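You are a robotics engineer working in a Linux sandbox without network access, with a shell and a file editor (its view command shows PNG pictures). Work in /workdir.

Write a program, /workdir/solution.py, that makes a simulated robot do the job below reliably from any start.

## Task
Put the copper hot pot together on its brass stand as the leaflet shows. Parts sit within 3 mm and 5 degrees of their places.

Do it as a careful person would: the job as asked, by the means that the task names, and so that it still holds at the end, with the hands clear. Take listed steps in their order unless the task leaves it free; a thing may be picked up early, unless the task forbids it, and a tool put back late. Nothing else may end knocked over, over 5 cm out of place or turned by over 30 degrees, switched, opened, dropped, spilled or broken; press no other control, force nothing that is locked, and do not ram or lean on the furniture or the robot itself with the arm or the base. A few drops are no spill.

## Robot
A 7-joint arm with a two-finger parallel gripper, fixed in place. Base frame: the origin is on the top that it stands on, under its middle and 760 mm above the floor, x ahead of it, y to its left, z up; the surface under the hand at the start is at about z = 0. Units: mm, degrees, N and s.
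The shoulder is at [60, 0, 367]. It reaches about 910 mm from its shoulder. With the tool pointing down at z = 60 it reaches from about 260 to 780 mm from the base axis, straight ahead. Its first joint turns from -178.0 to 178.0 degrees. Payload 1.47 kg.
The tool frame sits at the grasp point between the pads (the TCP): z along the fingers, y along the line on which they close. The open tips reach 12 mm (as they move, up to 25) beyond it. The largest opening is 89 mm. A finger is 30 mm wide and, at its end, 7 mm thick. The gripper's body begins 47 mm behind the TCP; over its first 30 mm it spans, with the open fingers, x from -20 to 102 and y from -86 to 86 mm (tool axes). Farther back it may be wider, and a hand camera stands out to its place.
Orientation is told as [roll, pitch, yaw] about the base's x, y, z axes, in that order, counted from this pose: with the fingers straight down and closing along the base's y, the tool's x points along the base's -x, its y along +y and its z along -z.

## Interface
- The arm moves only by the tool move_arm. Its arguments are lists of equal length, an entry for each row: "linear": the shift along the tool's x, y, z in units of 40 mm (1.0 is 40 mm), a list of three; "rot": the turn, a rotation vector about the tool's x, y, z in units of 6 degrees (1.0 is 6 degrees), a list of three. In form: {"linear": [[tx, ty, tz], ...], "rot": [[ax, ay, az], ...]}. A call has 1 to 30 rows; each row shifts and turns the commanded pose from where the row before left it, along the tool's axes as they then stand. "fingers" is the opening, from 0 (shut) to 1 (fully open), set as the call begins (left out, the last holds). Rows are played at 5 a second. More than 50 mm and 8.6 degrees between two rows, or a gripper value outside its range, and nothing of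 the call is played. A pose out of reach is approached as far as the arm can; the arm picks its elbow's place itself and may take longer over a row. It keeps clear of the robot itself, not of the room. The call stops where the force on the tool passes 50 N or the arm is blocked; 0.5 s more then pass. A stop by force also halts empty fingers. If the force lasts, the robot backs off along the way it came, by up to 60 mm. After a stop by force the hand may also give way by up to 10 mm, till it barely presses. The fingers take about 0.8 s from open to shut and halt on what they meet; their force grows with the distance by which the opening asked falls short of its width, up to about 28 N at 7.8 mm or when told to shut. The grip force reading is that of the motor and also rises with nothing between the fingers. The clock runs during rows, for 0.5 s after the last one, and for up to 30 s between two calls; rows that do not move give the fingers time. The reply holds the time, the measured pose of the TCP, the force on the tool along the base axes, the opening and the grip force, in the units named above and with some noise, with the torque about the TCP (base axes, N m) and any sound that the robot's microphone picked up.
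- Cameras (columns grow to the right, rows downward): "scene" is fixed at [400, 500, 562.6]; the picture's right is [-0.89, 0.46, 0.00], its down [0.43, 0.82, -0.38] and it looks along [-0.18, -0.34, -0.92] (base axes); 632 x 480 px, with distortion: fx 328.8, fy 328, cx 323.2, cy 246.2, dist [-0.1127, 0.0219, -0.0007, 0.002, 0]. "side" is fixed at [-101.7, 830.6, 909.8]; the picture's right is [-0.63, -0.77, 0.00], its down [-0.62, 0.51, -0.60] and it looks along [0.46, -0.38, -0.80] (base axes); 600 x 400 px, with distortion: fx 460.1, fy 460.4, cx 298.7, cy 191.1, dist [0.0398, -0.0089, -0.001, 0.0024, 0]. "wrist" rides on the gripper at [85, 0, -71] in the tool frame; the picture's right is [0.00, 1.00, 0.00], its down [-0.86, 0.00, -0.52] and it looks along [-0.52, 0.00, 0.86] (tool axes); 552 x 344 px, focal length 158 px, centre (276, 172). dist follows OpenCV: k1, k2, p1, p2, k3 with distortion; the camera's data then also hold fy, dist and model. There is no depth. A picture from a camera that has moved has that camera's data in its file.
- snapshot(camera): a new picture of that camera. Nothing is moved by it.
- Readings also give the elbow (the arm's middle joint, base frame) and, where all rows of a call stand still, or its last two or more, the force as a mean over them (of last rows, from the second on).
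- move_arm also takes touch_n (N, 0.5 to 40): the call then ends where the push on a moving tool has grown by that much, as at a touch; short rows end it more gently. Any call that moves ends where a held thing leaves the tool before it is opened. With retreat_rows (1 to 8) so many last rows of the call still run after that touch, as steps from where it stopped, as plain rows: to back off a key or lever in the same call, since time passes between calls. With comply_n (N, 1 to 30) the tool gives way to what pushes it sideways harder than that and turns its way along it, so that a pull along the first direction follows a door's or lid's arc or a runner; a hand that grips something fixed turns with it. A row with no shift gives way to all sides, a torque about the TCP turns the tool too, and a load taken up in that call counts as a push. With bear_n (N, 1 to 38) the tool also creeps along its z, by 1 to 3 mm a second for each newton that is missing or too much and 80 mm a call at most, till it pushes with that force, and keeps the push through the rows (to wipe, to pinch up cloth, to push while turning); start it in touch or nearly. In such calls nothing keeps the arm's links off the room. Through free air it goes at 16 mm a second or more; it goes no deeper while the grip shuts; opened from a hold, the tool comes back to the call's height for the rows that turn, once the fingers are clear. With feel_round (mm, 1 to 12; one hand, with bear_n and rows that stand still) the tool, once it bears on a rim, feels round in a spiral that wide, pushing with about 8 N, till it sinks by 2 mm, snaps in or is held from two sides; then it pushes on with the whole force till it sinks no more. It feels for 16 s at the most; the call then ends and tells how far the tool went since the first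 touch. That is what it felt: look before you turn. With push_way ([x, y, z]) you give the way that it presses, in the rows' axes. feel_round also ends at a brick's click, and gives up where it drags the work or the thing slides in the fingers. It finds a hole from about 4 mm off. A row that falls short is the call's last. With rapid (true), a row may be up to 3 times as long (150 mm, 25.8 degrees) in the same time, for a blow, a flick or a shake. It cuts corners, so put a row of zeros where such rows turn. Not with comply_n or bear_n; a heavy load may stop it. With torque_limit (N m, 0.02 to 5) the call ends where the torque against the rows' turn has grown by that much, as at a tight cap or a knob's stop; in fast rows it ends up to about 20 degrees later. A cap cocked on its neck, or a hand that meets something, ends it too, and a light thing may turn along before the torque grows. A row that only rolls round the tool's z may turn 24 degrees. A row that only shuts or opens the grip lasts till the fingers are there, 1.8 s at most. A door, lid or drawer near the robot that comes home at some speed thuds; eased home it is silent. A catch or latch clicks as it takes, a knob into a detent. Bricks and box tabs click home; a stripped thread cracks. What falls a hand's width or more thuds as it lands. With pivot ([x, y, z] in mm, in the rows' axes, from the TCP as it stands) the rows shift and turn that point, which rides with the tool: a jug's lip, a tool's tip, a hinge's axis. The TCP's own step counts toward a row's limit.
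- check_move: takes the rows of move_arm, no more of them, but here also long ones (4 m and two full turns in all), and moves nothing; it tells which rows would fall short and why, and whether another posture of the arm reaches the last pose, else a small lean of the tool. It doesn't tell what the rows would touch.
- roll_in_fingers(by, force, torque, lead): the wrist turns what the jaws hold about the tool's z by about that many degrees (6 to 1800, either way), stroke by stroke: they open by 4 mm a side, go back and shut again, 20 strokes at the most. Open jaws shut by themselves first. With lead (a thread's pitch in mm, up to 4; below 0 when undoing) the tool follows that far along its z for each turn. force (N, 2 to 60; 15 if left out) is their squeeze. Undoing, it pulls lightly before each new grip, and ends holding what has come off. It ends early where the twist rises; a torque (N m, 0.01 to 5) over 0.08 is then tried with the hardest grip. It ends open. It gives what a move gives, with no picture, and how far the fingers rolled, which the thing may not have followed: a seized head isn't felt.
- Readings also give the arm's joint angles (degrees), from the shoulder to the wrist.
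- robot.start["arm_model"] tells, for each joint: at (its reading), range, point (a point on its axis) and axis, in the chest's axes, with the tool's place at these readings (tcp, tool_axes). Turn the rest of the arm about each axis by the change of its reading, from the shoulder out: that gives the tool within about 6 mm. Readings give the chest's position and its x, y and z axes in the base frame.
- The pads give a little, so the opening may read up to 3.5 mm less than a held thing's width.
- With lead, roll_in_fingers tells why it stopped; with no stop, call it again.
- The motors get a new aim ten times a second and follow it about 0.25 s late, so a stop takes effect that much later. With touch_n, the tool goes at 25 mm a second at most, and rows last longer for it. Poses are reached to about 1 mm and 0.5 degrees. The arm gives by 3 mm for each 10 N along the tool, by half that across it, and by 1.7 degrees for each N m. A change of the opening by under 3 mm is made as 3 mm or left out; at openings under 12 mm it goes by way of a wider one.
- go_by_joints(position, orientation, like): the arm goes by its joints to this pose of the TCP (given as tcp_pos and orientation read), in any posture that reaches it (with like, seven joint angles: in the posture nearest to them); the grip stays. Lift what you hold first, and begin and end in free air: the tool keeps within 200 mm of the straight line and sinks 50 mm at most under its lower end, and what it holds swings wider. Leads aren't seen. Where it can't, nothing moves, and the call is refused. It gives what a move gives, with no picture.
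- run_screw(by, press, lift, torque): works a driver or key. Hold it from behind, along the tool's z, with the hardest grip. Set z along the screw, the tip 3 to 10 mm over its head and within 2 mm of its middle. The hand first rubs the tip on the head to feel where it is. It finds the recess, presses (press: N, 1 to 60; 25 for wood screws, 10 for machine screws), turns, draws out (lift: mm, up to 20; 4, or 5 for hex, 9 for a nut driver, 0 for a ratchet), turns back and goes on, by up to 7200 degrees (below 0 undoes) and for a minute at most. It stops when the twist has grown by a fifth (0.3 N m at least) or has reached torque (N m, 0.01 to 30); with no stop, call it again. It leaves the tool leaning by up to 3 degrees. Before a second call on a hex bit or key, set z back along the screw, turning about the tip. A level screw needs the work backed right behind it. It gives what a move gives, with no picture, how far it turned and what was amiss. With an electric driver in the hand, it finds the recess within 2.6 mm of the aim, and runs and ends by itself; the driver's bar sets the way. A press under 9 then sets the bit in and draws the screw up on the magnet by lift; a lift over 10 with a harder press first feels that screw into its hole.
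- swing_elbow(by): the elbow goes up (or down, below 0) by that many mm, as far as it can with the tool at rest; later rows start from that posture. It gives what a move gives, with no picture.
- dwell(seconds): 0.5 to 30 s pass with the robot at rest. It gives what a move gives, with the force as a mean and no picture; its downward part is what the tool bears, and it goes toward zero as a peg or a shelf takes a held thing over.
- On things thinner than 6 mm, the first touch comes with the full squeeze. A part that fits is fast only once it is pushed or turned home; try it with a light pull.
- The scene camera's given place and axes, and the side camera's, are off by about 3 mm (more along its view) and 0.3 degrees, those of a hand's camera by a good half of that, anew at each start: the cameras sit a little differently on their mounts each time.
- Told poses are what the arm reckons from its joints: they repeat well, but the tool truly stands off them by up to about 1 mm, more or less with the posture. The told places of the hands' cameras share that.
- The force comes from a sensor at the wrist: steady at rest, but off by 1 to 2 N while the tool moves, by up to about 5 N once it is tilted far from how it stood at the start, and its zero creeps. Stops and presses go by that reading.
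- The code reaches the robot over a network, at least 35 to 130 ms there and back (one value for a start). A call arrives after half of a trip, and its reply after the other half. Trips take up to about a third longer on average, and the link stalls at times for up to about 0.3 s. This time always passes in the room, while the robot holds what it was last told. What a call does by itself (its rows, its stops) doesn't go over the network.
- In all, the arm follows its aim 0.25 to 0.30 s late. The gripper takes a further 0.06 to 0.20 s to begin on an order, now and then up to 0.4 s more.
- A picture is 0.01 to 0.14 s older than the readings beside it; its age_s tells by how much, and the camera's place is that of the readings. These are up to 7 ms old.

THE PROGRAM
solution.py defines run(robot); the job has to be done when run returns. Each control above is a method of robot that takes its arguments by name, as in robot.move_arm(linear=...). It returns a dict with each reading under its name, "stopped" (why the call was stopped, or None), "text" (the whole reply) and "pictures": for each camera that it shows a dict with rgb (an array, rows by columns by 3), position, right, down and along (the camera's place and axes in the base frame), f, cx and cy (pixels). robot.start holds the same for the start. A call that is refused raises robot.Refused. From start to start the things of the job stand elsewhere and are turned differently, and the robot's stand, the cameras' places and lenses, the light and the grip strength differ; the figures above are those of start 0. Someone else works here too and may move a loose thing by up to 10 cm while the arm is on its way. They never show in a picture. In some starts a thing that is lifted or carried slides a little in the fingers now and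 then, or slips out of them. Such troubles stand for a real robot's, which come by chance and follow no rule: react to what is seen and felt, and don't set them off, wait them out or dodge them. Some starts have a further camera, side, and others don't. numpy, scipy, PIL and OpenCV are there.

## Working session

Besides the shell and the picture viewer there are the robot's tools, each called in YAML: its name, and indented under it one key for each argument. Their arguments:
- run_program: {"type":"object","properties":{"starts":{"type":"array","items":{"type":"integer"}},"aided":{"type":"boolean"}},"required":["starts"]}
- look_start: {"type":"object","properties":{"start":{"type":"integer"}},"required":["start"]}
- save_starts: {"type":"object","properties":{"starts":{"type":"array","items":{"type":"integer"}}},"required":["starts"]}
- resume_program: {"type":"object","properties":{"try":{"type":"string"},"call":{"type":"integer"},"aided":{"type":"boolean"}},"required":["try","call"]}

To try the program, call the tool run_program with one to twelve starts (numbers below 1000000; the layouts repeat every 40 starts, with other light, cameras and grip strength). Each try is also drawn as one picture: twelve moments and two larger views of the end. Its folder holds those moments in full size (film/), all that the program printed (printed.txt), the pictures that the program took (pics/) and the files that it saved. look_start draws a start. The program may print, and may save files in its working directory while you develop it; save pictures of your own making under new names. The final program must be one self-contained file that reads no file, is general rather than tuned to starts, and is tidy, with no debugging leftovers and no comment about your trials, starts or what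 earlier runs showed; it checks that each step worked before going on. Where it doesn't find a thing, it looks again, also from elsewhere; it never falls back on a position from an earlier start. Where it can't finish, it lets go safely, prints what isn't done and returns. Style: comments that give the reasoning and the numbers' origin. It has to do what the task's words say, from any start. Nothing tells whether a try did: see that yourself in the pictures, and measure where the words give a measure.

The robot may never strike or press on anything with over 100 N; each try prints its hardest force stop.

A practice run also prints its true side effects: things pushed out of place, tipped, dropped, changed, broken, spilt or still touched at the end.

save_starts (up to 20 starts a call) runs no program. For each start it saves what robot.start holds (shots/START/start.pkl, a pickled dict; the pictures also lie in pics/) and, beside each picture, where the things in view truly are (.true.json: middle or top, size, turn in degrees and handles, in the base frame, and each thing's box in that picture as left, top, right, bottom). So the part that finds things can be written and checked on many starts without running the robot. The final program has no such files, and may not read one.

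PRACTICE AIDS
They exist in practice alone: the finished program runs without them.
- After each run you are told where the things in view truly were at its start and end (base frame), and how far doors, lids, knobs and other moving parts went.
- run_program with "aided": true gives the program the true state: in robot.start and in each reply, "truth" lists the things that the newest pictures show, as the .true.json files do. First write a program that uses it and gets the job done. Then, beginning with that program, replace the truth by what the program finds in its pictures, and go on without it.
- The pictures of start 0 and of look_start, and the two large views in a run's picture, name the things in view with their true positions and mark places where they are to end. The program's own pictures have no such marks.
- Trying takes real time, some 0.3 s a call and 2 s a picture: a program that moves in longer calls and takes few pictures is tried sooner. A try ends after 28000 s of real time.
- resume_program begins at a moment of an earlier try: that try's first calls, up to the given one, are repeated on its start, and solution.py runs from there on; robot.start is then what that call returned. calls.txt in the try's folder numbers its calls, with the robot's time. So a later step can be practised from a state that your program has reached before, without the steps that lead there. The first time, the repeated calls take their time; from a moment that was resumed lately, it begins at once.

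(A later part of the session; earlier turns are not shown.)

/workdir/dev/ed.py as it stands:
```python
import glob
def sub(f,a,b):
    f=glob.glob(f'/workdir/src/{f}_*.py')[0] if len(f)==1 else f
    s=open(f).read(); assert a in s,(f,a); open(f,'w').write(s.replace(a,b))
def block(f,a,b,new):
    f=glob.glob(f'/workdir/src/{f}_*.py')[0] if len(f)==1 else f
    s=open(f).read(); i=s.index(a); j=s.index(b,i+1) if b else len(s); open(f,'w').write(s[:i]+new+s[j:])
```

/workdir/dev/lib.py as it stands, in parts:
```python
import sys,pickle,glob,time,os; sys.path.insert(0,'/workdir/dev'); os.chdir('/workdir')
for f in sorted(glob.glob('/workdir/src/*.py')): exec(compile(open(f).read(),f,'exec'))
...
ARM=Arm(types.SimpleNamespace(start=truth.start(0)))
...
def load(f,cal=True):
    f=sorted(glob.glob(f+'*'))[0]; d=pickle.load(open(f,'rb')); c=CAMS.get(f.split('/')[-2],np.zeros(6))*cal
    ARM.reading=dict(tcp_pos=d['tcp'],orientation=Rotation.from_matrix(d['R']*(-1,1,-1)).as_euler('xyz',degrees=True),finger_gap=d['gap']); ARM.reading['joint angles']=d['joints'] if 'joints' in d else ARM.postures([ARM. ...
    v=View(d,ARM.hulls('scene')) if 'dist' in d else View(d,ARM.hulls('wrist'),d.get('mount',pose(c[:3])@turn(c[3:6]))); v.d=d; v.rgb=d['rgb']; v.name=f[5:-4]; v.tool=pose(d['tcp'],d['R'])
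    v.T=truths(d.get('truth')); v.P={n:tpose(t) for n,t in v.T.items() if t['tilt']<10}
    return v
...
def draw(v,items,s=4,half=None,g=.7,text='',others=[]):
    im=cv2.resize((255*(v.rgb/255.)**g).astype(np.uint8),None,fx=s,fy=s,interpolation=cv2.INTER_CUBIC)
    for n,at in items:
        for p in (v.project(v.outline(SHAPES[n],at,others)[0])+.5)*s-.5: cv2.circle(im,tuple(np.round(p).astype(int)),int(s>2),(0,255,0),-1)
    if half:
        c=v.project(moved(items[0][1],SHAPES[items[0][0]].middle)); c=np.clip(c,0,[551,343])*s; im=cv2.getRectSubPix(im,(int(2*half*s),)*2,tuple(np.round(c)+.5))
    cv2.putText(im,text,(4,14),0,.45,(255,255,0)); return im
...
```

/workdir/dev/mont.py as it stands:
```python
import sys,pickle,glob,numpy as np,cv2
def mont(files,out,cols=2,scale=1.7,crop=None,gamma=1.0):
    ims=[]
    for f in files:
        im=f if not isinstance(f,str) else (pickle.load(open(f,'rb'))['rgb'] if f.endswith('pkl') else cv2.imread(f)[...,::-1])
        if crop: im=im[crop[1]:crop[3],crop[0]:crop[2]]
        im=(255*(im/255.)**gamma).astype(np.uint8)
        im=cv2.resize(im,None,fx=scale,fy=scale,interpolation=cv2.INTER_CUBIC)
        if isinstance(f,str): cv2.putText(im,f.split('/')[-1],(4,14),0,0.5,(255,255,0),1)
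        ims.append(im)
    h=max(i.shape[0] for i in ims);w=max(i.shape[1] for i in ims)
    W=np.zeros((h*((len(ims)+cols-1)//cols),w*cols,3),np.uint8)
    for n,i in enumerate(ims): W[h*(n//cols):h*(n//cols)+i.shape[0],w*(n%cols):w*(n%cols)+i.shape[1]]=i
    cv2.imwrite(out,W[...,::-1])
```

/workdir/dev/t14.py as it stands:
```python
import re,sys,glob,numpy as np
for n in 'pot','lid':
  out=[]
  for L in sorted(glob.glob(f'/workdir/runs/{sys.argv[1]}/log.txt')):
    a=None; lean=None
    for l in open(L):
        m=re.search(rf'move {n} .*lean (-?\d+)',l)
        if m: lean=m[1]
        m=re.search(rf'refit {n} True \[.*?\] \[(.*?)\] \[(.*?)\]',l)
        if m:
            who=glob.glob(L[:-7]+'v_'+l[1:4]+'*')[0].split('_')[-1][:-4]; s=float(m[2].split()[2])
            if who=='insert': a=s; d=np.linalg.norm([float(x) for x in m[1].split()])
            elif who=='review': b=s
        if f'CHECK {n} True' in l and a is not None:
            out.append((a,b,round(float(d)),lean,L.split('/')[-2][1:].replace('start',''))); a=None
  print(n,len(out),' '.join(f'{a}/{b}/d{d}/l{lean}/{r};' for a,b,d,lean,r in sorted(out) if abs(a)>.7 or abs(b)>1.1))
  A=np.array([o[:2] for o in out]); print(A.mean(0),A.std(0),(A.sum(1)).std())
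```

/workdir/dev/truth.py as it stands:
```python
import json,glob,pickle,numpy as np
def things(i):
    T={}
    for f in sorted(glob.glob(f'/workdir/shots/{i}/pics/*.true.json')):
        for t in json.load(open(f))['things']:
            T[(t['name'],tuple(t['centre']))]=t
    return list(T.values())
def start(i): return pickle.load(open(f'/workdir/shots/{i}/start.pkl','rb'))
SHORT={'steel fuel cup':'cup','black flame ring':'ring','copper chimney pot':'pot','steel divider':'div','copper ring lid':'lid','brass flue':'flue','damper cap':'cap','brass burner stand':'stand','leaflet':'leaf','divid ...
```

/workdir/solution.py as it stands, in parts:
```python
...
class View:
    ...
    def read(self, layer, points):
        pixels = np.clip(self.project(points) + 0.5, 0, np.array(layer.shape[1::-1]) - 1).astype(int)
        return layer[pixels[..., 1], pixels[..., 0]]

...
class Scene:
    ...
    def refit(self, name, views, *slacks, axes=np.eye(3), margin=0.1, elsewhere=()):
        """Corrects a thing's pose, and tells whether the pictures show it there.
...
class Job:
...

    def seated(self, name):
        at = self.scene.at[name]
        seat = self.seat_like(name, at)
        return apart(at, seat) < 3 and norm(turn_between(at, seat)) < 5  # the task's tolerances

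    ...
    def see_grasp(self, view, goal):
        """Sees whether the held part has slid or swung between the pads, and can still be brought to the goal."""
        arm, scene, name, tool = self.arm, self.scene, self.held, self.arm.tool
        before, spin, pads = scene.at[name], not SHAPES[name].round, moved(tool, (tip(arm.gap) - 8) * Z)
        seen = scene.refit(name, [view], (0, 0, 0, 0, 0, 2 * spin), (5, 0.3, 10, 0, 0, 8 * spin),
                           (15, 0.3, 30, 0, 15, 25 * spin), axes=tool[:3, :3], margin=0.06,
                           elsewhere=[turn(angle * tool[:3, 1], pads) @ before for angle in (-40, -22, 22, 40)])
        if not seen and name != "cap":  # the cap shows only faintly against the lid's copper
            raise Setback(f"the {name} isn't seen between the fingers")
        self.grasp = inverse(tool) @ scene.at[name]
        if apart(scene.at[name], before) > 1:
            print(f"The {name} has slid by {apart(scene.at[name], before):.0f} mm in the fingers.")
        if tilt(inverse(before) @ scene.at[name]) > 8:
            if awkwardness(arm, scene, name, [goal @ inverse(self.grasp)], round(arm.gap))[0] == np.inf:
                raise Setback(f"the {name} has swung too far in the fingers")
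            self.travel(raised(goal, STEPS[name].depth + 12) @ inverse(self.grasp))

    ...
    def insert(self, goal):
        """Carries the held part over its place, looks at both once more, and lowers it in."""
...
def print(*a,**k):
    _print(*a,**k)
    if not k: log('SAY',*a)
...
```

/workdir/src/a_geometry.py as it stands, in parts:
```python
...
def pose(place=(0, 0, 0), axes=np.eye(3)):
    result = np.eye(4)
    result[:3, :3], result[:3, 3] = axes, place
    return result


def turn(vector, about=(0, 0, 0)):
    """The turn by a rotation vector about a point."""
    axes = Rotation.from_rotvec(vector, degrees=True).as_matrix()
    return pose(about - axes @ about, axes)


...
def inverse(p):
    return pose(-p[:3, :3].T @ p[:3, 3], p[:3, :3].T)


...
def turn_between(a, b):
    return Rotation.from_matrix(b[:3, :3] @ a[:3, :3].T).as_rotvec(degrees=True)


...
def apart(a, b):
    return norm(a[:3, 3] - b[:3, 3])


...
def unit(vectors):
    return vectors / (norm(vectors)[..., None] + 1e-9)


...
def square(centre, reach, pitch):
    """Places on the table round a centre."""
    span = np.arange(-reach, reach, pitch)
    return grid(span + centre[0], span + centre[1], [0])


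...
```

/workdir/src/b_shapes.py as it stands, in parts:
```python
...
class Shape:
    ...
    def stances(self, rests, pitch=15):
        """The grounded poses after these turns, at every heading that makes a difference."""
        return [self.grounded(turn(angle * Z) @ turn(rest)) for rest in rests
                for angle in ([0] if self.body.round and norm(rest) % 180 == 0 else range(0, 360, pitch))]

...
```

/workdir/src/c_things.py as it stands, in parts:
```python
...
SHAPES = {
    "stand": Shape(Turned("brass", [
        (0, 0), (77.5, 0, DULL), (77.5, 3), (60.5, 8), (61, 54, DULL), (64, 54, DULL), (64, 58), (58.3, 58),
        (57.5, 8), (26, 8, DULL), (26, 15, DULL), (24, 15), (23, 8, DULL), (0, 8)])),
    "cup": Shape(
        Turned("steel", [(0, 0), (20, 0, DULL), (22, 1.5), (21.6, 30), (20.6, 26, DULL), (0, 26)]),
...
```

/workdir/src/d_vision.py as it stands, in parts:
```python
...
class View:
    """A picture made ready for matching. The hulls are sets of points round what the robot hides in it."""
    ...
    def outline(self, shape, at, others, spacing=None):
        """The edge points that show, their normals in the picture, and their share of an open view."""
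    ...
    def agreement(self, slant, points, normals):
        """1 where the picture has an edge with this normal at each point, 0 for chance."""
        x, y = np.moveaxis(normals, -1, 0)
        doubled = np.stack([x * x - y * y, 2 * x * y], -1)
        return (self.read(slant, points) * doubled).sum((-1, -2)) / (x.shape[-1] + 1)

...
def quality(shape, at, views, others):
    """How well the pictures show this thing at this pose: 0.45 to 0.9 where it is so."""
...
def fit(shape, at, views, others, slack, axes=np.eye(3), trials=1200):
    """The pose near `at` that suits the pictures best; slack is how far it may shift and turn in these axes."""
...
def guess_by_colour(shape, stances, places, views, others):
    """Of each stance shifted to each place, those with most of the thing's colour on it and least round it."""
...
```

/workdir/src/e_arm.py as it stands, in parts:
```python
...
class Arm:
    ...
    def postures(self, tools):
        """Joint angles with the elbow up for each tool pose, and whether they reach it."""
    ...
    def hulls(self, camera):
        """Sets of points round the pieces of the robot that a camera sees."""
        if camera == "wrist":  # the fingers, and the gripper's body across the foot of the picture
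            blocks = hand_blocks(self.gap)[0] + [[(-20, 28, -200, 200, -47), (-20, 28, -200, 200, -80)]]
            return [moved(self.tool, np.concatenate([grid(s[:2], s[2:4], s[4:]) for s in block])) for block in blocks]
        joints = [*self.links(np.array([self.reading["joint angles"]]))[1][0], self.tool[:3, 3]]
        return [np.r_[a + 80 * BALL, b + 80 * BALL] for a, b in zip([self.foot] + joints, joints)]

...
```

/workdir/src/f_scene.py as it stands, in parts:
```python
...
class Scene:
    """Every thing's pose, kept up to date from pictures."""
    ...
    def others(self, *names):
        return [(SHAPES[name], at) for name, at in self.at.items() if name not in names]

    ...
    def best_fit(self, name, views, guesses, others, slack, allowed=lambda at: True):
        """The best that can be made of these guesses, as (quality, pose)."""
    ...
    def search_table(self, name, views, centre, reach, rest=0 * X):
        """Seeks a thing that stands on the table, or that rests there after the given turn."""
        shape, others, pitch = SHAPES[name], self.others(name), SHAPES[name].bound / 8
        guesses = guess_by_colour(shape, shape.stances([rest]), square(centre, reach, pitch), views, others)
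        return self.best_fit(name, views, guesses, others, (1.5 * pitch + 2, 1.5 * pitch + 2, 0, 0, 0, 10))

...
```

```bash
cd /workdir && sed -i "s/elif who=='review'/elif who in('review','check')/" dev/t14.py; python dev/t14.py '02[0789]*'
```

```text
pot 35 -1.7/1.3/d0/l0/29_101; -1.0/0.7/d0/l0/29_105; -0.8/0.5/d0/l0/29_106; -0.8/0.9/d0/l0/20_18; 0.8/-1.7/d0/l0/28_51; 0.9/-1.5/d0/l0/20_20; 1.0/-0.8/d0/l0/28_42; 1.2/-1.2/d0/l0/20_23; 1.3/-1.0/d0/l0/28_75; 1.3/-0.2/d0/l0/20_15; 1.6/-1.4/d0/l0/29_103; 1.7/-1.1/d0/l0/28_44; 1.8/-1.7/d0/l0/29_107; 1.8/-1.2/d6/l0/29_111; 2.0/-1.9/d0/l0/27_39;
[ 0.39428571 -0.49142857] [0.8704491  0.77288751] 0.4519707413322329
lid 31 -1.3/0.1/d0/l0/20_17; -1.2/1.3/d0/l0/29_102; -1.1/1.1/d0/l-15/28_79; -0.9/0.6/d0/l0/20_18; -0.9/1.0/d0/l0/20_22; -0.8/0.6/d0/l0/28_66; -0.6/1.5/d0/l0/20_21; -0.3/-1.6/d3/l0/29_110; 0.2/-1.3/d0/l0/28_51; 0.5/-2.1/d0/l0/20_25; 1.0/-1.0/d0/l0/29_105; 1.1/-0.9/d0/l0/28_44; 1.2/-1.3/d0/l0/29_109; 1.2/-1.2/d0/l-15/28_75; 1.8/-1.7/d0/l0/29_107; 3.2/-0.4/d7/l0/29_106;
[ 0.06451613 -0.12903226] [0.95699408 0.93366898] 0.8418675043622629
```

```bash
cd /workdir && cat > /tmp/e.py <<'E'
import sys; sys.path.insert(0,'/workdir/dev')
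from ed import *
sub('h','''        seen = scene.refit(name, [view], (0, 0, 0, 0, 0, 2 * spin), (5, 0.3, 10, 0, 0, 8 * spin),
''','''        # The grip was measured from two sides, so this one picture must be clearly better to overrule it.
        seen = scene.refit(name, [view], np.zeros(6), (5, 0.3, 10, 0, 0, 8 * spin),
''')
sub('h','''    def seated(self, name):
''','''    def seated(self, name):
        """Whether a part is within the task's 3 mm, and its 5 degrees less what a measurement may be off."""
''')
sub('h','''< 5  # the task's tolerances''','''< 3.5''')
E
python /tmp/e.py; cat src/*.py > solution.py; python -m py_compile solution.py; grep -nE "truth|open\(|pickle|trial|start [0-9]" solution.py; awk 'length>120' solution.py; python - <<'E'
import re
s=open('/workdir/solution.py').read()
print([ (s[:m.start()].count('\n')) for m in re.finditer(r'\n{4,}',s)], len(s.split('\n')))
import ast
t=ast.parse(s); names={n.name for n in ast.walk(t) if isinstance(n,(ast.FunctionDef,ast.ClassDef))}|{x.id for n in t.body if isinstance(n,ast.Assign) for x in n.targets if isinstance(x,ast.Name)}
print([n for n in names if len(re.findall(r'\b'+n+r'\b',s))<2])
E
```

```text
587:def fit(shape, at, views, others, slack, axes=np.eye(3), trials=1200):
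595:        steps = scale * np.r_[[0 * y], np.random.default_rng(0).uniform(-1, 1, (trials, 6))]
1453:            trial = goal @ nudges.pop(0)
1455:            lower = self.ease_in(trial, depth, lift)
1457:                goal, height, nudges = trial, lower, self.nudges(lower)
[] 1602
['run']
```

run_program:
  starts: [200,201,202,203,204,205,206,207,208,209,210,211]

```text
start 200: the program ran to its end; ended at 491 s after 217 calls; force stops 0; side effects: none; picture: runs/030_start200/film.png
truly, at the start (base frame, mm): steel fuel cup middle [477.0, 539.0, 15.0], turned 91.0 degrees; black flame ring middle [607.0, 538.0, 10.0], turned 108.0 degrees; copper chimney pot middle [578.0, 330.0, 56.0], turned 172.0 degrees; steel divider middle [215.0, 578.0, 27.0], turned -13.0 degrees; steel divider middle [204.0, 532.0, 27.0], turned 167.0 degrees; copper ring lid middle [98.0, 348.0, 19.0], turned 64.0 degrees; brass flue middle [113.0, 535.0, 33.0], turned 174.0 degrees; damper cap middle [298.0, 560.0, 15.0], turned 4.0 degrees; brass burner stand middle [346.0, 404.0, 29.0], turned 175.0 degrees; divider rack middle [209.0, 555.0, 9.0], turned 167.0 degrees; leaflet middle [481.0, 40.0, 133.0], turned 177.0 degrees
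truly, at the end (base frame, mm): steel fuel cup middle [347.0, 404.0, 23.0], turned 101.0 degrees; black flame ring middle [346.0, 405.0, 40.0], turned 119.0 degrees; copper chimney pot middle [346.0, 405.0, 106.0], turned 175.0 degrees; steel divider middle [396.0, 400.0, 83.0], turned -6.0 degrees; steel divider middle [297.0, 409.0, 83.0], turned 175.0 degrees; copper ring lid middle [347.0, 405.0, 123.0], turned -7.0 degrees; brass flue middle [346.0, 405.0, 183.0], turned 153.0 degrees; damper cap middle [345.0, 405.0, 223.0], turned -31.0 degrees; brass burner stand middle [346.0, 404.0, 29.0], turned 175.0 degrees; divider rack middle [209.0, 557.0, 9.0], turned 166.0 degrees
The ring has slid by 3 mm in the fingers.
The lid has slid by 1 mm in the fingers.
The hot pot is put together.

start 201: the program ran to its end; ended at 536 s after 234 calls; force stops 0; side effects: none; picture: runs/030_start201/film.png
truly, at the start (base frame, mm): steel fuel cup middle [601.0, -106.0, 15.0], turned 38.0 degrees; black flame ring middle [712.0, 56.0, 10.0], turned -97.0 degrees; copper chimney pot middle [796.0, -154.0, 56.0], turned -128.0 degrees; steel divider middle [563.0, 248.0, 27.0], turned -73.0 degrees; steel divider middle [517.0, 234.0, 27.0], turned 107.0 degrees; copper ring lid middle [311.0, 202.0, 19.0], turned 154.0 degrees; brass flue middle [600.0, 160.0, 33.0], turned -116.0 degrees; damper cap middle [433.0, 414.0, 15.0], turned -163.0 degrees; leaflet middle [385.0, -239.0, 133.0], turned 138.0 degrees; brass burner stand middle [530.0, 41.0, 29.0], turned 130.0 degrees
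truly, at the end (base frame, mm): steel fuel cup middle [531.0, 40.0, 23.0], turned 49.0 degrees; black flame ring middle [531.0, 41.0, 40.0], turned -132.0 degrees; copper chimney pot middle [530.0, 40.0, 106.0], turned -50.0 degrees; steel divider middle [561.0, 2.0, 83.0], turned -50.0 degrees; steel divider middle [498.0, 78.0, 83.0], turned 130.0 degrees; copper ring lid middle [530.0, 40.0, 123.0], turned 130.0 degrees; brass flue middle [530.0, 40.0, 183.0], turned 179.0 degrees; damper cap middle [530.0, 39.0, 223.0], turned 162.0 degrees; brass burner stand middle [530.0, 41.0, 29.0], turned 130.0 degrees; divider rack middle [538.0, 240.0, 9.0], turned 108.0 degrees; leaflet middle [385.0, -239.0, 133.0], turned 138.0 degrees
The cup has moved by 87 mm.
The hot pot is put together.

start 202: the program ran to its end; ended at 560 s after 235 calls; force stops 0; side effects: none; picture: runs/030_start202/film.png
truly, at the start (base frame, mm): steel fuel cup middle [439.0, -570.0, 15.0], turned 93.0 degrees; black flame ring middle [399.0, -443.0, 10.0], turned 36.0 degrees; copper chimney pot middle [260.0, -587.0, 56.0], turned 85.0 degrees; steel divider middle [470.0, -177.0, 27.0], turned -109.0 degrees; steel divider middle [424.0, -161.0, 27.0], turned 71.0 degrees; copper ring lid middle [256.0, -89.0, 19.0], turned -97.0 degrees; brass flue middle [436.0, -273.0, 33.0], turned -162.0 degrees; damper cap middle [486.0, -31.0, 15.0], turned 116.0 degrees; brass burner stand middle [304.0, -296.0, 29.0], turned 85.0 degrees; divider rack middle [447.0, -169.0, 9.0], turned 71.0 degrees
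truly, at the end (base frame, mm): steel fuel cup middle [304.0, -296.0, 23.0], turned 104.0 degrees; black flame ring middle [305.0, -297.0, 40.0], turned 29.0 degrees; copper chimney pot middle [304.0, -295.0, 106.0], turned 85.0 degrees; steel divider middle [300.0, -345.0, 83.0], turned -95.0 degrees; steel divider middle [308.0, -246.0, 83.0], turned 85.0 degrees; copper ring lid middle [304.0, -296.0, 123.0], turned -95.0 degrees; brass flue middle [303.0, -295.0, 183.0], turned 147.0 degrees; damper cap middle [302.0, -296.0, 223.0], turned 60.0 degrees; brass burner stand middle [304.0, -296.0, 29.0], turned 85.0 degrees; divider rack middle [447.0, -169.0, 9.0], turned 71.0 degrees
Setback with the ring: the ring isn't between the fingers.
The lid has slid by 4 mm in the fingers.
The hot pot is put together.

start 203: the program ran to its end; ended at 1065 s after 400 calls; force stops 0; side effects: none; picture: runs/030_start203/film.png
truly, at the start (base frame, mm): steel fuel cup middle [674.0, 105.0, 15.0], turned -19.0 degrees; black flame ring middle [627.0, -57.0, 10.0], turned 65.0 degrees; copper chimney pot middle [692.0, -201.0, 56.0], turned 131.0 degrees; steel divider middle [515.0, 232.0, 27.0], turned -29.0 degrees; steel divider middle [492.0, 190.0, 27.0], turned 151.0 degrees; copper ring lid middle [260.0, 167.0, 19.0], turned -45.0 degrees; brass flue middle [404.0, 288.0, 33.0], turned 118.0 degrees; damper cap middle [617.0, 149.0, 15.0], turned -137.0 degrees; brass burner stand middle [530.0, 41.0, 29.0], turned 130.0 degrees; divider rack middle [504.0, 211.0, 9.0], turned 151.0 degrees; leaflet middle [372.0, -281.0, 133.0], turned 123.0 degrees
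truly, at the end (base frame, mm): steel fuel cup middle [531.0, 41.0, 23.0], turned -7.0 degrees; black flame ring middle [531.0, 41.0, 40.0], turned 104.0 degrees; copper chimney pot middle [531.0, 40.0, 106.0], turned 130.0 degrees; steel divider middle [499.0, 79.0, 83.0], turned 130.0 degrees; steel divider middle [564.0, 1.0, 83.0], turned -50.0 degrees; copper ring lid middle [531.0, 40.0, 123.0], turned -50.0 degrees; brass flue middle [532.0, 40.0, 183.0], turned 81.0 degrees; damper cap middle [532.0, 40.0, 223.0], turned -157.0 degrees; brass burner stand middle [530.0, 41.0, 29.0], turned 130.0 degrees; divider rack middle [503.0, 211.0, 9.0], turned 151.0 degrees; leaflet middle [372.0, -281.0, 133.0], turned 123.0 degrees
Setback with the cup: the cup isn't between the fingers.
Setback with the second divider: the held thing left the tool.
Setback with the second divider: the held thing left the tool.
The hot pot is put together.

start 204: the program ran to its end; ended at 569 s after 237 calls; force stops 0; side effects: none; picture: runs/030_start204/film.png
truly, at the start (base frame, mm): steel fuel cup middle [373.0, 643.0, 15.0], turned -68.0 degrees; black flame ring middle [546.0, 638.0, 10.0], turned 74.0 degrees; copper chimney pot middle [603.0, 433.0, 56.0], turned -175.0 degrees; steel divider middle [215.0, 680.0, 27.0], turned 10.0 degrees; steel divider middle [224.0, 632.0, 27.0], turned -170.0 degrees; copper ring lid middle [29.0, 413.0, 19.0], turned -155.0 degrees; brass flue middle [74.0, 595.0, 33.0], turned -148.0 degrees; damper cap middle [247.0, 360.0, 15.0], turned 107.0 degrees; leaflet middle [424.0, 177.0, 133.0], turned -171.0 degrees; brass burner stand middle [346.0, 504.0, 29.0], turned 175.0 degrees
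truly, at the end (base frame, mm): steel fuel cup middle [346.0, 504.0, 23.0], turned -46.0 degrees; black flame ring middle [346.0, 504.0, 40.0], turned 81.0 degrees; copper chimney pot middle [347.0, 504.0, 106.0], turned 175.0 degrees; steel divider middle [397.0, 500.0, 83.0], turned -5.0 degrees; steel divider middle [298.0, 508.0, 83.0], turned 175.0 degrees; copper ring lid middle [347.0, 504.0, 123.0], turned 173.0 degrees; brass flue middle [348.0, 504.0, 183.0], turned 174.0 degrees; damper cap middle [348.0, 504.0, 223.0], turned 61.0 degrees; brass burner stand middle [346.0, 504.0, 29.0], turned 175.0 degrees; divider rack middle [220.0, 653.0, 9.0], turned -170.0 degrees; leaflet middle [424.0, 177.0, 133.0], turned -171.0 degrees
Setback with the cup: the cup isn't between the fingers.
The ring has slid by 3 mm in the fingers.
The lid has slid by 5 mm in the fingers.
The flue has slid by 22 mm in the fingers.
The hot pot is put together.

start 205: the program ran to its end; ended at 515 s after 208 calls; force stops 0; side effects: none; picture: runs/030_start205/film.png
truly, at the start (base frame, mm): steel fuel cup middle [691.0, 89.0, 15.0], turned -31.0 degrees; black flame ring middle [745.0, 10.0, 10.0], turned -52.0 degrees; copper chimney pot middle [739.0, -189.0, 56.0], turned -50.0 degrees; steel divider middle [526.0, 233.0, 27.0], turned -45.0 degrees; steel divider middle [492.0, 199.0, 27.0], turned 135.0 degrees; copper ring lid middle [320.0, 274.0, 19.0], turned -114.0 degrees; brass flue middle [620.0, 184.0, 33.0], turned -106.0 degrees; damper cap middle [438.0, 404.0, 15.0], turned 154.0 degrees; brass burner stand middle [530.0, 41.0, 29.0], turned 130.0 degrees; divider rack middle [509.0, 216.0, 9.0], turned 135.0 degrees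; leaflet middle [318.0, -257.0, 133.0], turned 127.0 degrees
truly, at the end (base frame, mm): steel fuel cup middle [531.0, 41.0, 23.0], turned -35.0 degrees; black flame ring middle [532.0, 41.0, 40.0], turned -27.0 degrees; copper chimney pot middle [530.0, 42.0, 106.0], turned -51.0 degrees; steel divider middle [498.0, 82.0, 83.0], turned 130.0 degrees; steel divider middle [561.0, 4.0, 83.0], turned -51.0 degrees; copper ring lid middle [531.0, 43.0, 123.0], turned 128.0 degrees; brass flue middle [530.0, 42.0, 183.0], turned -157.0 degrees; damper cap middle [530.0, 43.0, 223.0], turned 119.0 degrees; brass burner stand middle [530.0, 41.0, 29.0], turned 130.0 degrees; divider rack middle [509.0, 216.0, 9.0], turned 135.0 degrees; leaflet middle [318.0, -257.0, 133.0], turned 127.0 degrees
The ring has slid by 2 mm in the fingers.
The lid has slid by 1 mm in the fingers.
The hot pot is put together.

start 206: the program ran to its end; ended at 748 s after 287 calls; force stops 0; side effects: none; picture: runs/030_start206/film.png
truly, at the start (base frame, mm): steel fuel cup middle [639.0, 155.0, 15.0], turned -96.0 degrees; black flame ring middle [775.0, -32.0, 10.0], turned 140.0 degrees; copper chimney pot middle [692.0, -197.0, 56.0], turned 109.0 degrees; steel divider middle [583.0, 228.0, 27.0], turned -52.0 degrees; steel divider middle [545.0, 198.0, 27.0], turned 128.0 degrees; copper ring lid middle [347.0, 188.0, 19.0], turned 140.0 degrees; brass flue middle [267.0, 299.0, 33.0], turned -26.0 degrees; damper cap middle [500.0, 292.0, 15.0], turned 42.0 degrees; divider rack middle [564.0, 213.0, 9.0], turned 128.0 degrees
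truly, at the end (base frame, mm): steel fuel cup middle [531.0, 41.0, 23.0], turned -86.0 degrees; black flame ring middle [531.0, 41.0, 40.0], turned 149.0 degrees; copper chimney pot middle [530.0, 40.0, 106.0], turned 130.0 degrees; steel divider middle [499.0, 78.0, 83.0], turned 129.0 degrees; steel divider middle [562.0, 2.0, 83.0], turned -50.0 degrees; copper ring lid middle [532.0, 41.0, 123.0], turned 128.0 degrees; brass flue middle [531.0, 40.0, 183.0], turned -180.0 degrees; damper cap middle [531.0, 40.0, 223.0], turned 22.0 degrees; brass burner stand middle [530.0, 41.0, 29.0], turned 130.0 degrees; divider rack middle [561.0, 211.0, 9.0], turned 129.0 degrees; leaflet middle [352.0, -287.0, 133.0], turned 135.0 degrees
The cup has slid by 1 mm in the fingers.
The pot has slid by 7 mm in the fingers.
The lid has slid by 5 mm in the fingers.
Setback with the flue: the held thing left the tool.
The flue has slid by 2 mm in the fingers.
The hot pot is put together.

start 207: the program ran to its end; ended at 639 s after 270 calls; force stops 0; side effects: none; picture: runs/030_start207/film.png
truly, at the start (base frame, mm): steel fuel cup middle [430.0, 555.0, 15.0], turned -104.0 degrees; black flame ring middle [572.0, 514.0, 10.0], turned -159.0 degrees; copper chimney pot middle [543.0, 339.0, 56.0], turned 174.0 degrees; steel divider middle [228.0, 563.0, 27.0], turned 4.0 degrees; steel divider middle [231.0, 515.0, 27.0], turned -176.0 degrees; copper ring lid middle [84.0, 354.0, 19.0], turned 47.0 degrees; brass flue middle [94.0, 567.0, 33.0], turned -110.0 degrees; damper cap middle [6.0, 552.0, 15.0], turned -153.0 degrees; divider rack middle [230.0, 539.0, 9.0], turned -176.0 degrees
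truly, at the end (base frame, mm): steel fuel cup middle [346.0, 405.0, 23.0], turned -109.0 degrees; black flame ring middle [346.0, 405.0, 40.0], turned -148.0 degrees; copper chimney pot middle [347.0, 404.0, 106.0], turned 175.0 degrees; steel divider middle [397.0, 400.0, 83.0], turned -5.0 degrees; steel divider middle [296.0, 409.0, 83.0], turned 176.0 degrees; copper ring lid middle [348.0, 404.0, 123.0], turned -5.0 degrees; brass flue middle [347.0, 404.0, 183.0], turned -146.0 degrees; damper cap middle [347.0, 404.0, 223.0], turned 164.0 degrees; brass burner stand middle [346.0, 404.0, 29.0], turned 175.0 degrees; divider rack middle [230.0, 538.0, 9.0], turned -176.0 degrees
Setback with the lid: the held thing left the tool.
The hot pot is put together.

start 208: the program ran to its end; ended at 664 s after 276 calls; force stops 0; side effects: none; picture: runs/030_start208/film.png
truly, at the start (base frame, mm): steel fuel cup middle [577.0, -641.0, 15.0], turned 121.0 degrees; black flame ring middle [602.0, -338.0, 10.0], turned -111.0 degrees; copper chimney pot middle [403.0, -583.0, 56.0], turned -112.0 degrees; steel divider middle [618.0, -226.0, 27.0], turned -90.0 degrees; steel divider middle [570.0, -226.0, 27.0], turned 90.0 degrees; copper ring lid middle [408.0, -151.0, 19.0], turned 10.0 degrees; brass flue middle [584.0, -120.0, 33.0], turned -160.0 degrees; damper cap middle [552.0, 6.0, 15.0], turned -146.0 degrees; leaflet middle [54.0, -473.0, 133.0], turned 74.0 degrees; brass burner stand middle [454.0, -346.0, 29.0], turned 85.0 degrees
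truly, at the end (base frame, mm): steel fuel cup middle [455.0, -346.0, 23.0], turned 157.0 degrees; black flame ring middle [455.0, -346.0, 40.0], turned -141.0 degrees; copper chimney pot middle [454.0, -345.0, 106.0], turned -94.0 degrees; steel divider middle [450.0, -395.0, 83.0], turned -94.0 degrees; steel divider middle [458.0, -295.0, 83.0], turned 86.0 degrees; copper ring lid middle [455.0, -345.0, 123.0], turned -94.0 degrees; brass flue middle [454.0, -345.0, 183.0], turned -178.0 degrees; damper cap middle [454.0, -345.0, 223.0], turned 179.0 degrees; brass burner stand middle [454.0, -346.0, 29.0], turned 85.0 degrees; divider rack middle [596.0, -226.0, 9.0], turned 91.0 degrees
Setback with the cup: the held thing left the tool.
The lid has slid by 2 mm in the fingers.
The hot pot is put together.

start 209: the program ran to its end; ended at 87 s after 50 calls; force stops 0; side effects: none; picture: runs/030_start209/film.png
truly, at the start (base frame, mm): steel fuel cup middle [589.0, -310.0, 15.0], turned 157.0 degrees; black flame ring middle [561.0, -463.0, 10.0], turned -85.0 degrees; copper chimney pot middle [398.0, -557.0, 56.0], turned 87.0 degrees; steel divider middle [612.0, -165.0, 27.0], turned -90.0 degrees; steel divider middle [564.0, -164.0, 27.0], turned 90.0 degrees; copper ring lid middle [403.0, -13.0, 19.0], turned 99.0 degrees; brass flue middle [350.0, -163.0, 33.0], turned 47.0 degrees; damper cap middle [635.0, -3.0, 15.0], turned 14.0 degrees; brass burner stand middle [454.0, -296.0, 29.0], turned 85.0 degrees; leaflet middle [109.0, -456.0, 133.0], turned 101.0 degrees; divider rack middle [588.0, -165.0, 9.0], turned 90.0 degrees
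truly, at the end (base frame, mm): steel fuel cup middle [589.0, -310.0, 15.0], turned 157.0 degrees; black flame ring middle [561.0, -463.0, 10.0], turned -85.0 degrees; copper chimney pot middle [398.0, -557.0, 56.0], turned 87.0 degrees; steel divider middle [612.0, -165.0, 27.0], turned -90.0 degrees; steel divider middle [564.0, -164.0, 27.0], turned 90.0 degrees; copper ring lid middle [403.0, -13.0, 19.0], turned 99.0 degrees; brass flue middle [350.0, -163.0, 33.0], turned 47.0 degrees; damper cap middle [635.0, -3.0, 15.0], turned 14.0 degrees
Stopped: not found: cap. Not done: cup, ring, pot, first divider, second divider, lid, flue, cap.

start 210: the program ran to its end; ended at 596 s after 258 calls; force stops 0; side effects: none; picture: runs/030_start210/film.png
truly, at the start (base frame, mm): steel fuel cup middle [611.0, -79.0, 15.0], turned 6.0 degrees; black flame ring middle [827.0, -67.0, 10.0], turned 102.0 degrees; copper chimney pot middle [707.0, -208.0, 56.0], turned -37.0 degrees; steel divider middle [595.0, 203.0, 27.0], turned -58.0 degrees; steel divider middle [554.0, 177.0, 27.0], turned 122.0 degrees; copper ring lid middle [319.0, 170.0, 19.0], turned 52.0 degrees; brass flue middle [403.0, 311.0, 33.0], turned 153.0 degrees; damper cap middle [430.0, 426.0, 15.0], turned 177.0 degrees; leaflet middle [384.0, -269.0, 133.0], turned 140.0 degrees; brass burner stand middle [530.0, 41.0, 29.0], turned 130.0 degrees
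truly, at the end (base frame, mm): steel fuel cup middle [531.0, 41.0, 23.0], turned 15.0 degrees; black flame ring middle [532.0, 41.0, 40.0], turned 114.0 degrees; copper chimney pot middle [530.0, 41.0, 106.0], turned -49.0 degrees; steel divider middle [563.0, 3.0, 83.0], turned -49.0 degrees; steel divider middle [497.0, 78.0, 83.0], turned 131.0 degrees; copper ring lid middle [531.0, 41.0, 123.0], turned -50.0 degrees; brass flue middle [530.0, 41.0, 183.0], turned 118.0 degrees; damper cap middle [530.0, 42.0, 223.0], turned 143.0 degrees; brass burner stand middle [530.0, 41.0, 29.0], turned 130.0 degrees; divider rack middle [574.0, 190.0, 9.0], turned 121.0 degrees; leaflet middle [384.0, -269.0, 133.0], turned 140.0 degrees
Setback with the cup: the cup isn't between the fingers.
The lid has slid by 2 mm in the fingers.
The hot pot is put together.

start 211: the program ran to its end; ended at 498 s after 207 calls; force stops 0; side effects: none; picture: runs/030_start211/film.png
truly, at the start (base frame, mm): steel fuel cup middle [457.0, -435.0, 15.0], turned 108.0 degrees; black flame ring middle [491.0, -560.0, 10.0], turned 102.0 degrees; copper chimney pot middle [297.0, -553.0, 56.0], turned -92.0 degrees; steel divider middle [464.0, -142.0, 27.0], turned -96.0 degrees; steel divider middle [417.0, -137.0, 27.0], turned 84.0 degrees; copper ring lid middle [347.0, 47.0, 19.0], turned 81.0 degrees; brass flue middle [499.0, 47.0, 33.0], turned -59.0 degrees; damper cap middle [305.0, -113.0, 15.0], turned -91.0 degrees; divider rack middle [440.0, -140.0, 9.0], turned 84.0 degrees; brass burner stand middle [354.0, -296.0, 29.0], turned 85.0 degrees
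truly, at the end (base frame, mm): steel fuel cup middle [355.0, -296.0, 23.0], turned 104.0 degrees; black flame ring middle [355.0, -296.0, 40.0], turned 138.0 degrees; copper chimney pot middle [355.0, -296.0, 106.0], turned -95.0 degrees; steel divider middle [360.0, -247.0, 83.0], turned 85.0 degrees; steel divider middle [351.0, -346.0, 83.0], turned -95.0 degrees; copper ring lid middle [356.0, -296.0, 123.0], turned 85.0 degrees; brass flue middle [355.0, -296.0, 183.0], turned -112.0 degrees; damper cap middle [355.0, -296.0, 223.0], turned -110.0 degrees; brass burner stand middle [354.0, -296.0, 29.0], turned 85.0 degrees; divider rack middle [441.0, -140.0, 9.0], turned 83.0 degrees; leaflet middle [11.0, -407.0, 133.0], turned 71.0 degrees
The flue has slid by 20 mm in the fingers.
The hot pot is put together.
```

```bash
cd /workdir && ls runs/030_start209/pics | head -50 | tr '\n' ' '; cat runs/030_start209/pics/$(ls runs/030_start209/pics | grep json | sed -n 6p) | head -c 900; cat dev/t9.py
```

```text
000_scene.json 000_scene.png 000_side.json 000_side.png 000_wrist.json 000_wrist.png 005_wrist.json 005_wrist.png 008_wrist.json 008_wrist.png 012_wrist.json 012_wrist.png 016_wrist.json 016_wrist.png 017_scene.json 017_scene.png 022_wrist.json 022_wrist.png 026_wrist.json 026_wrist.png 029_wrist.json 029_wrist.png 033_wrist.json 033_wrist.png 036_wrist.json 036_wrist.png 037_scene.json 037_scene.png 042_wrist.json 042_wrist.png 045_wrist.json 045_wrist.png 049_wrist.json 049_wrist.png 052_wrist.json 052_wrist.png 056_wrist.json 056_wrist.png 057_scene.json 057_scene.png {"position": [535.2, 221.5, 470.4], "right": [0.4179, -0.9085, -0.0001], "down": [-0.8729, -0.4015, 0.2772], "along": [-0.2518, -0.1157, -0.9609], "f": 157.5, "cx": 276.0, "cy": 172.0,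 "age_s": 0.045}from lib import *
seen=set(); sh=SHAPES['leaflet']; o=[(SHAPES['pedestal'],pose())]
for f in sorted(glob.glob(f'runs/{sys.argv[1]}/v_000_s*.pkl'))[::-1]:
    R=f.split('/')[1]; k=int(R.split('start')[1])
    if k in seen: continue
    seen.add(k)
    for rg in [range(5)]+([range(5,11),range(11,17)] if R=='027_start39' else []):
        V=[load(f'runs/{R}/v_{i:03d}',False) for i in rg]
        L=[v.T['leaflet'] for v in V if 'leaflet' in v.T]
        if not L: continue
        at=pose(np.r_[L[0]['centre'][:2],0])@turn(L[0]['yaw']*Z); t=time.time()
        G=guess_by_colour(sh,sh.stances([0*X]),square(ARM.foot,900,sh.bound/8),V,o)
        s=Scene(ARM); q,p=s.best_fit('leaflet',V,G,o,(51,51,0,0,0,10))
        print(R,round(q,2),round(apart(p,at)),round(norm(turn_between(p,at))),[(round(apart(g,at)),round(norm(turn_between(g,at)))) for g in G[:3]],round(time.time()-t))
```

```bash
cd /workdir && cat >> dev/lib.py <<'E'
import json
def loadpic(f):
    d=json.load(open(f[:-4]+'.json')); d['rgb']=cv2.imread(f)[...,::-1].copy()
    if 'wrist' in f:
        cam=pose(d['position'],np.transpose([d[k] for k in('right','down','along')]))
        T=cam@inverse(pose((85,0,-71),np.transpose([(0,1,0),unit(np.array((-.857,0,-.515))),unit(np.array((-.515,0,.857)))])))
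        ARM.reading=dict(tcp_pos=T[:3,3],orientation=Rotation.from_matrix(T[:3,:3]*(-1,1,-1)).as_euler('xyz',degrees=True),finger_gap=88.8); ARM.reading['joint angles']=ARM.postures([ARM.tool])[0][0]
    v=View(d,ARM.hulls('wrist' if 'wrist' in f else 'scene')); v.rgb=d['rgb']; return v
E
cat > dev/t15.py <<'E'
from lib import *
fs=[f for f in sorted(glob.glob('runs/030_start209/pics/*.png')) if '/000' not in f]
V=[loadpic(f) for f in fs]; at=pose((635,-3,0)); ims=[]; sh=SHAPES['cap']
for S in V[:5],V[5:11],V[11:]:
    p=fit(sh,at,S,[],(6,6,0,0,0,0)); print(p[:3,3],quality(sh,p,S,[]))
    for v in S:
        if v.outline(sh,p,[])[2]>.2:
            q=quality(sh,p,[v],[]); a=draw(v,[('cap',p)],s=6,half=14,text=f'{q:.2f} {v.agreement(v.slant,*v.outline(sh,p,[])[:2]):.2f}')
            b=draw(v,[('cap',p)],s=6,half=14,g=1,others=[(SHAPES['pedestal'],pose(v.eye-50*Z))]); ims.append(np.vstack([a,b]))
while len(ims)%7: ims.append(0*ims[0])
top=cv2.resize(np.hstack([V[2].rgb,V[1].rgb]),(168*7,366))
cv2.imwrite('/tmp/a.png',np.vstack([top]+[np.hstack(ims[i:i+7]) for i in range(0,len(ims),7)])[...,::-1])
E
cd dev; python t15.py
```

```text
[635.85  -1.63   0.  ] 0.4398737919206747
[636.12  -1.47   0.  ] 0.46505412775819494
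[636.81  -1.8    0.  ] 0.4148317312776391
```

View /tmp/a.png

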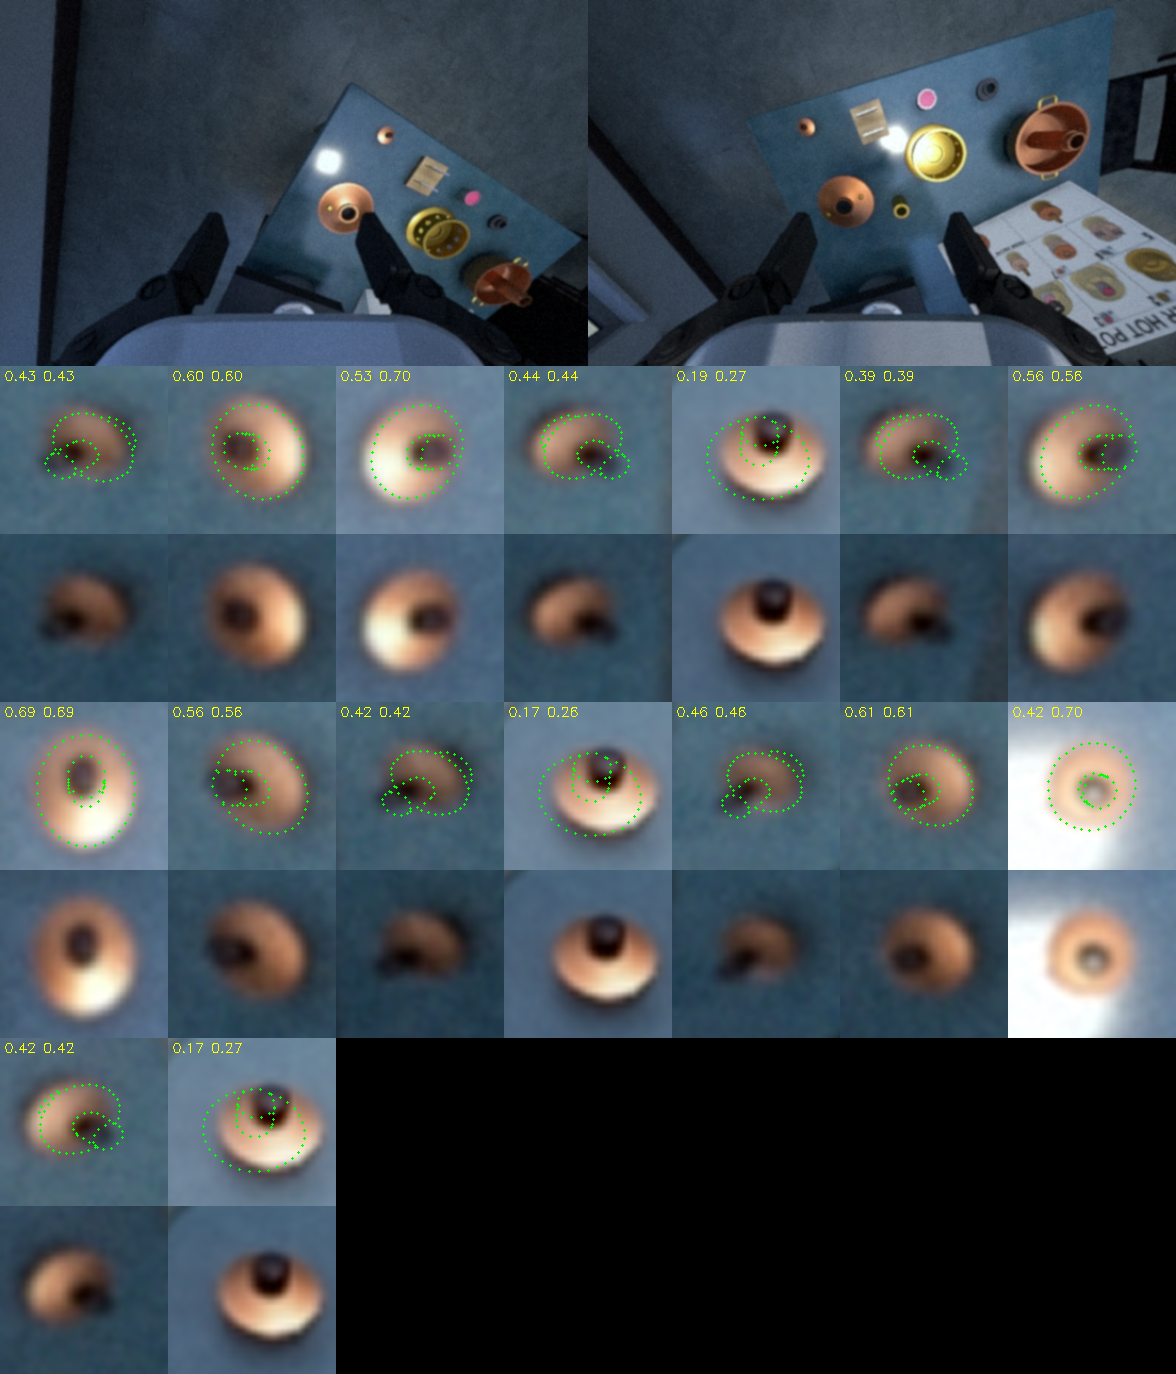

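```bash
cd /workdir && cat > dev/t16.py <<'E'
from lib import *
runs=sorted(glob.glob('runs/030*')+glob.glob('runs/029*')+glob.glob('runs/028*')+glob.glob('runs/027*'))[::-1][int(sys.argv[1])::2]
for R in runs:
    V=[loadpic(f) for f in [f for f in sorted(glob.glob(R+'/pics/*.png')) if '/000' not in f][:5]]
    s=Scene(ARM); out=[]; N=["leaflet","stand","pot","lid","rack","cup","flue","cap","ring"]
    for n in N:
        sh=SHAPES[n]; o=s.others(n); p=sh.bound/8
        G=guess_by_colour(sh,sh.stances([0*X]),square(ARM.foot,900,p),V,o); sl=(1.5*p+2,1.5*p+2,0,0,0,10)
        F=[s.best_fit(n,V,[g],o,sl) for g in G[:4]]; q,at=max(F,key=lambda e:e[0])
        f=max([e[0] for e in F if e[1] is not None and apart(e[1],at)>30],default=0)
        s.at[n]=at; out.append(f'{q*100:.0f}/{quality(sh,at,V[:4],o)*100:.0f}/{f*100:02.0f}')
    print(R[-3:],*out,flush=True)
E
cd dev; timeout 570 python t16.py 0 > /tmp/o0 & cd /workdir/dev; timeout 570 python t16.py 1 > /tmp/o1; wait; echo "    leaflet  stand    pot      lid      rack     cup      flue     cap      ring"; cat /tmp/o0 /tmp/o1
```

```text
    leaflet  stand    pot      lid      rack     cup      flue     cap      ring
211 81/81/47 80/80/00 67/67/20 82/82/18 73/75/00 74/80/00 75/75/00 55/55/00 64/73/00
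209 72/74/19 75/76/00 59/66/00 73/70/08 62/66/00 72/77/00 68/65/13 44/51/00 59/61/00
207 45/37/23 83/81/00 72/72/24 85/83/00 75/74/00 82/82/00 80/80/00 70/63/00 67/65/00
205 81/78/19 80/79/00 66/69/00 85/84/13 72/70/00 80/82/00 73/69/00 63/61/00 67/71/00
203 76/70/23 84/84/00 73/74/13 83/83/00 73/73/00 79/81/00 82/82/00 62/64/00 66/64/00
201 38/41/29 85/85/00 68/70/00 85/85/00 72/71/00 77/79/00 81/81/00 74/71/00 72/73/00
111 72/61/34 82/82/00 66/66/00 84/81/16 74/74/00 79/82/00 65/61/00 72/68/00 64/63/00
109 76/83/47 84/82/00 67/64/12 83/81/00 69/69/00 82/83/00 81/82/00 64/64/00 71/71/37
107 58/62/35 82/83/00 65/68/22 83/85/05 73/73/00 76/77/00 63/56/00 52/58/00 62/63/00
105 51/41/24 84/84/00 66/71/17 85/84/00 74/73/00 76/76/00 82/79/00 72/68/00 67/71/00
210 44/38/17 85/85/00 73/73/00 82/82/00 63/67/00 76/76/00 81/81/00 55/69/00 60/67/00
208 85/76/26 83/84/00 70/69/00 82/84/12 65/65/00 76/77/00 81/80/00 60/66/00 68/69/31
206 71/85/23 84/84/00 70/74/00 86/85/10 74/73/00 79/79/00 81/78/00 64/63/00 73/75/00
204 60/51/36 79/78/00 71/71/22 83/79/13 73/72/00 80/80/00 67/83/00 68/68/00 63/61/00
202 90/86/11 84/83/00 74/72/20 79/80/00 75/76/00 85/84/00 83/82/09 66/69/00 72/72/00
200 53/38/33 84/81/00 72/69/00 83/78/19 74/70/00 79/75/00 82/78/00 64/54/00 69/66/00
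110 85/82/38 86/85/00 70/72/16 84/86/17 70/72/00 80/82/00 78/80/00 64/67/00 72/71/35
108 86/81/48 82/82/00 69/72/15 83/82/10 72/71/00 79/81/00 84/83/00 70/64/00 65/66/03
106 42/40/31 84/83/00 66/68/00 81/80/00 72/71/00 71/71/00 78/75/00 60/59/00 63/64/00
104 88/88/20 81/81/00 72/70/12 71/73/00 70/73/00 79/80/00 75/78/00 51/54/00 67/68/28
```

```bash
cd /workdir && cat > dev/t17.py <<'E'
from lib import *
n='leaflet'; sh=SHAPES[n]; ims=[]
for R,(x,y,a) in {'030_start201':(385,-239,138),'030_start210':(384,-269,140),'029_start106':(404,-243,132),'029_start105':(387,-271,134),'030_start200':(481,40,177)}.items():
    V=[loadpic(f) for f in [f for f in sorted(glob.glob('runs/'+R+'/pics/*.png')) if '/000' not in f][:5]]
    s=Scene(ARM); o=s.others(n); T=pose((x,y,0))@turn(a*Z)
    q,at=s.search_table(n,V,ARM.foot,900); f=fit(sh,T,V,o,(5,5,0,0,0,1))
    print(R,round(q,2),(at-T)[:3,3],turn_between(T,at),quality(sh,f,V,o),[(round(float(quality(sh,f,[v],o)),2),round(float(v.agreement(v.slant,*v.outline(sh,f,o)[:2])),2),round(float(v.outline(sh,f,o)[2]),2)) for v in V])
    if R[-3:] in('201','210','200'):
        k=sorted(range(5),key=lambda i:-V[i].outline(sh,f,o)[2]*(i<4))[:2]
        ims.append(np.hstack([draw(V[i],[(n,f)],s=3,g=1)[::3,::3] for i in k]+[np.dstack([V[k[0]].colours[...,5]*255]*3).astype(np.uint8)]))
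cv2.imwrite('/tmp/a.png',np.vstack(ims)[...,::-1])
E
cd dev; python t17.py
```

```text
030_start201 0.38 [ 4.42  0.79 -3.96] [0.   0.   0.63] 0.5410965514150708 [(0.0, 0.72, 0.66), (0.77, 0.77, 0.74), (0.73, 0.9, 0.41), (0.0, 0.83, 0.08), (0.53, 0.64, 0.41)]
030_start210 0.44 [ 0.21  6.83 -3.96] [ 0.    0.   -0.16] 0.5170002936238827 [(0.0, 0.64, 0.74), (0.71, 0.71, 0.76), (0.63, 0.83, 0.38), (0.0, 0.7, 0.07), (0.51, 0.94, 0.27)]
029_start106 0.42 [ 3.82  1.51 -3.96] [0.   0.   0.46] 0.6357788015938814 [(0.0, 0.0, 0.0), (0.77, 0.86, 0.45), (0.75, 0.75, 0.77), (0.0, 0.46, 0.63), (0.85, 0.85, 0.99)]
029_start105 0.51 [ 4.05  3.46 -3.96] [0.   0.   0.73] 0.6188922967456748 [(0.0, 0.79, 0.05), (0.66, 0.82, 0.4), (0.81, 0.81, 0.76), (0.0, 0.43, 0.7), (0.93, 0.93, 0.67)]
030_start200 0.53 [-1.98  4.55 -3.96] [0.   0.   0.98] 0.6381256863353753 [(0.68, 0.85, 0.4), (0.89, 0.89, 0.75), (0.0, 0.55, 0.66), (0.0, 0.33, 0.24), (0.94, 0.94, 0.99)]
```

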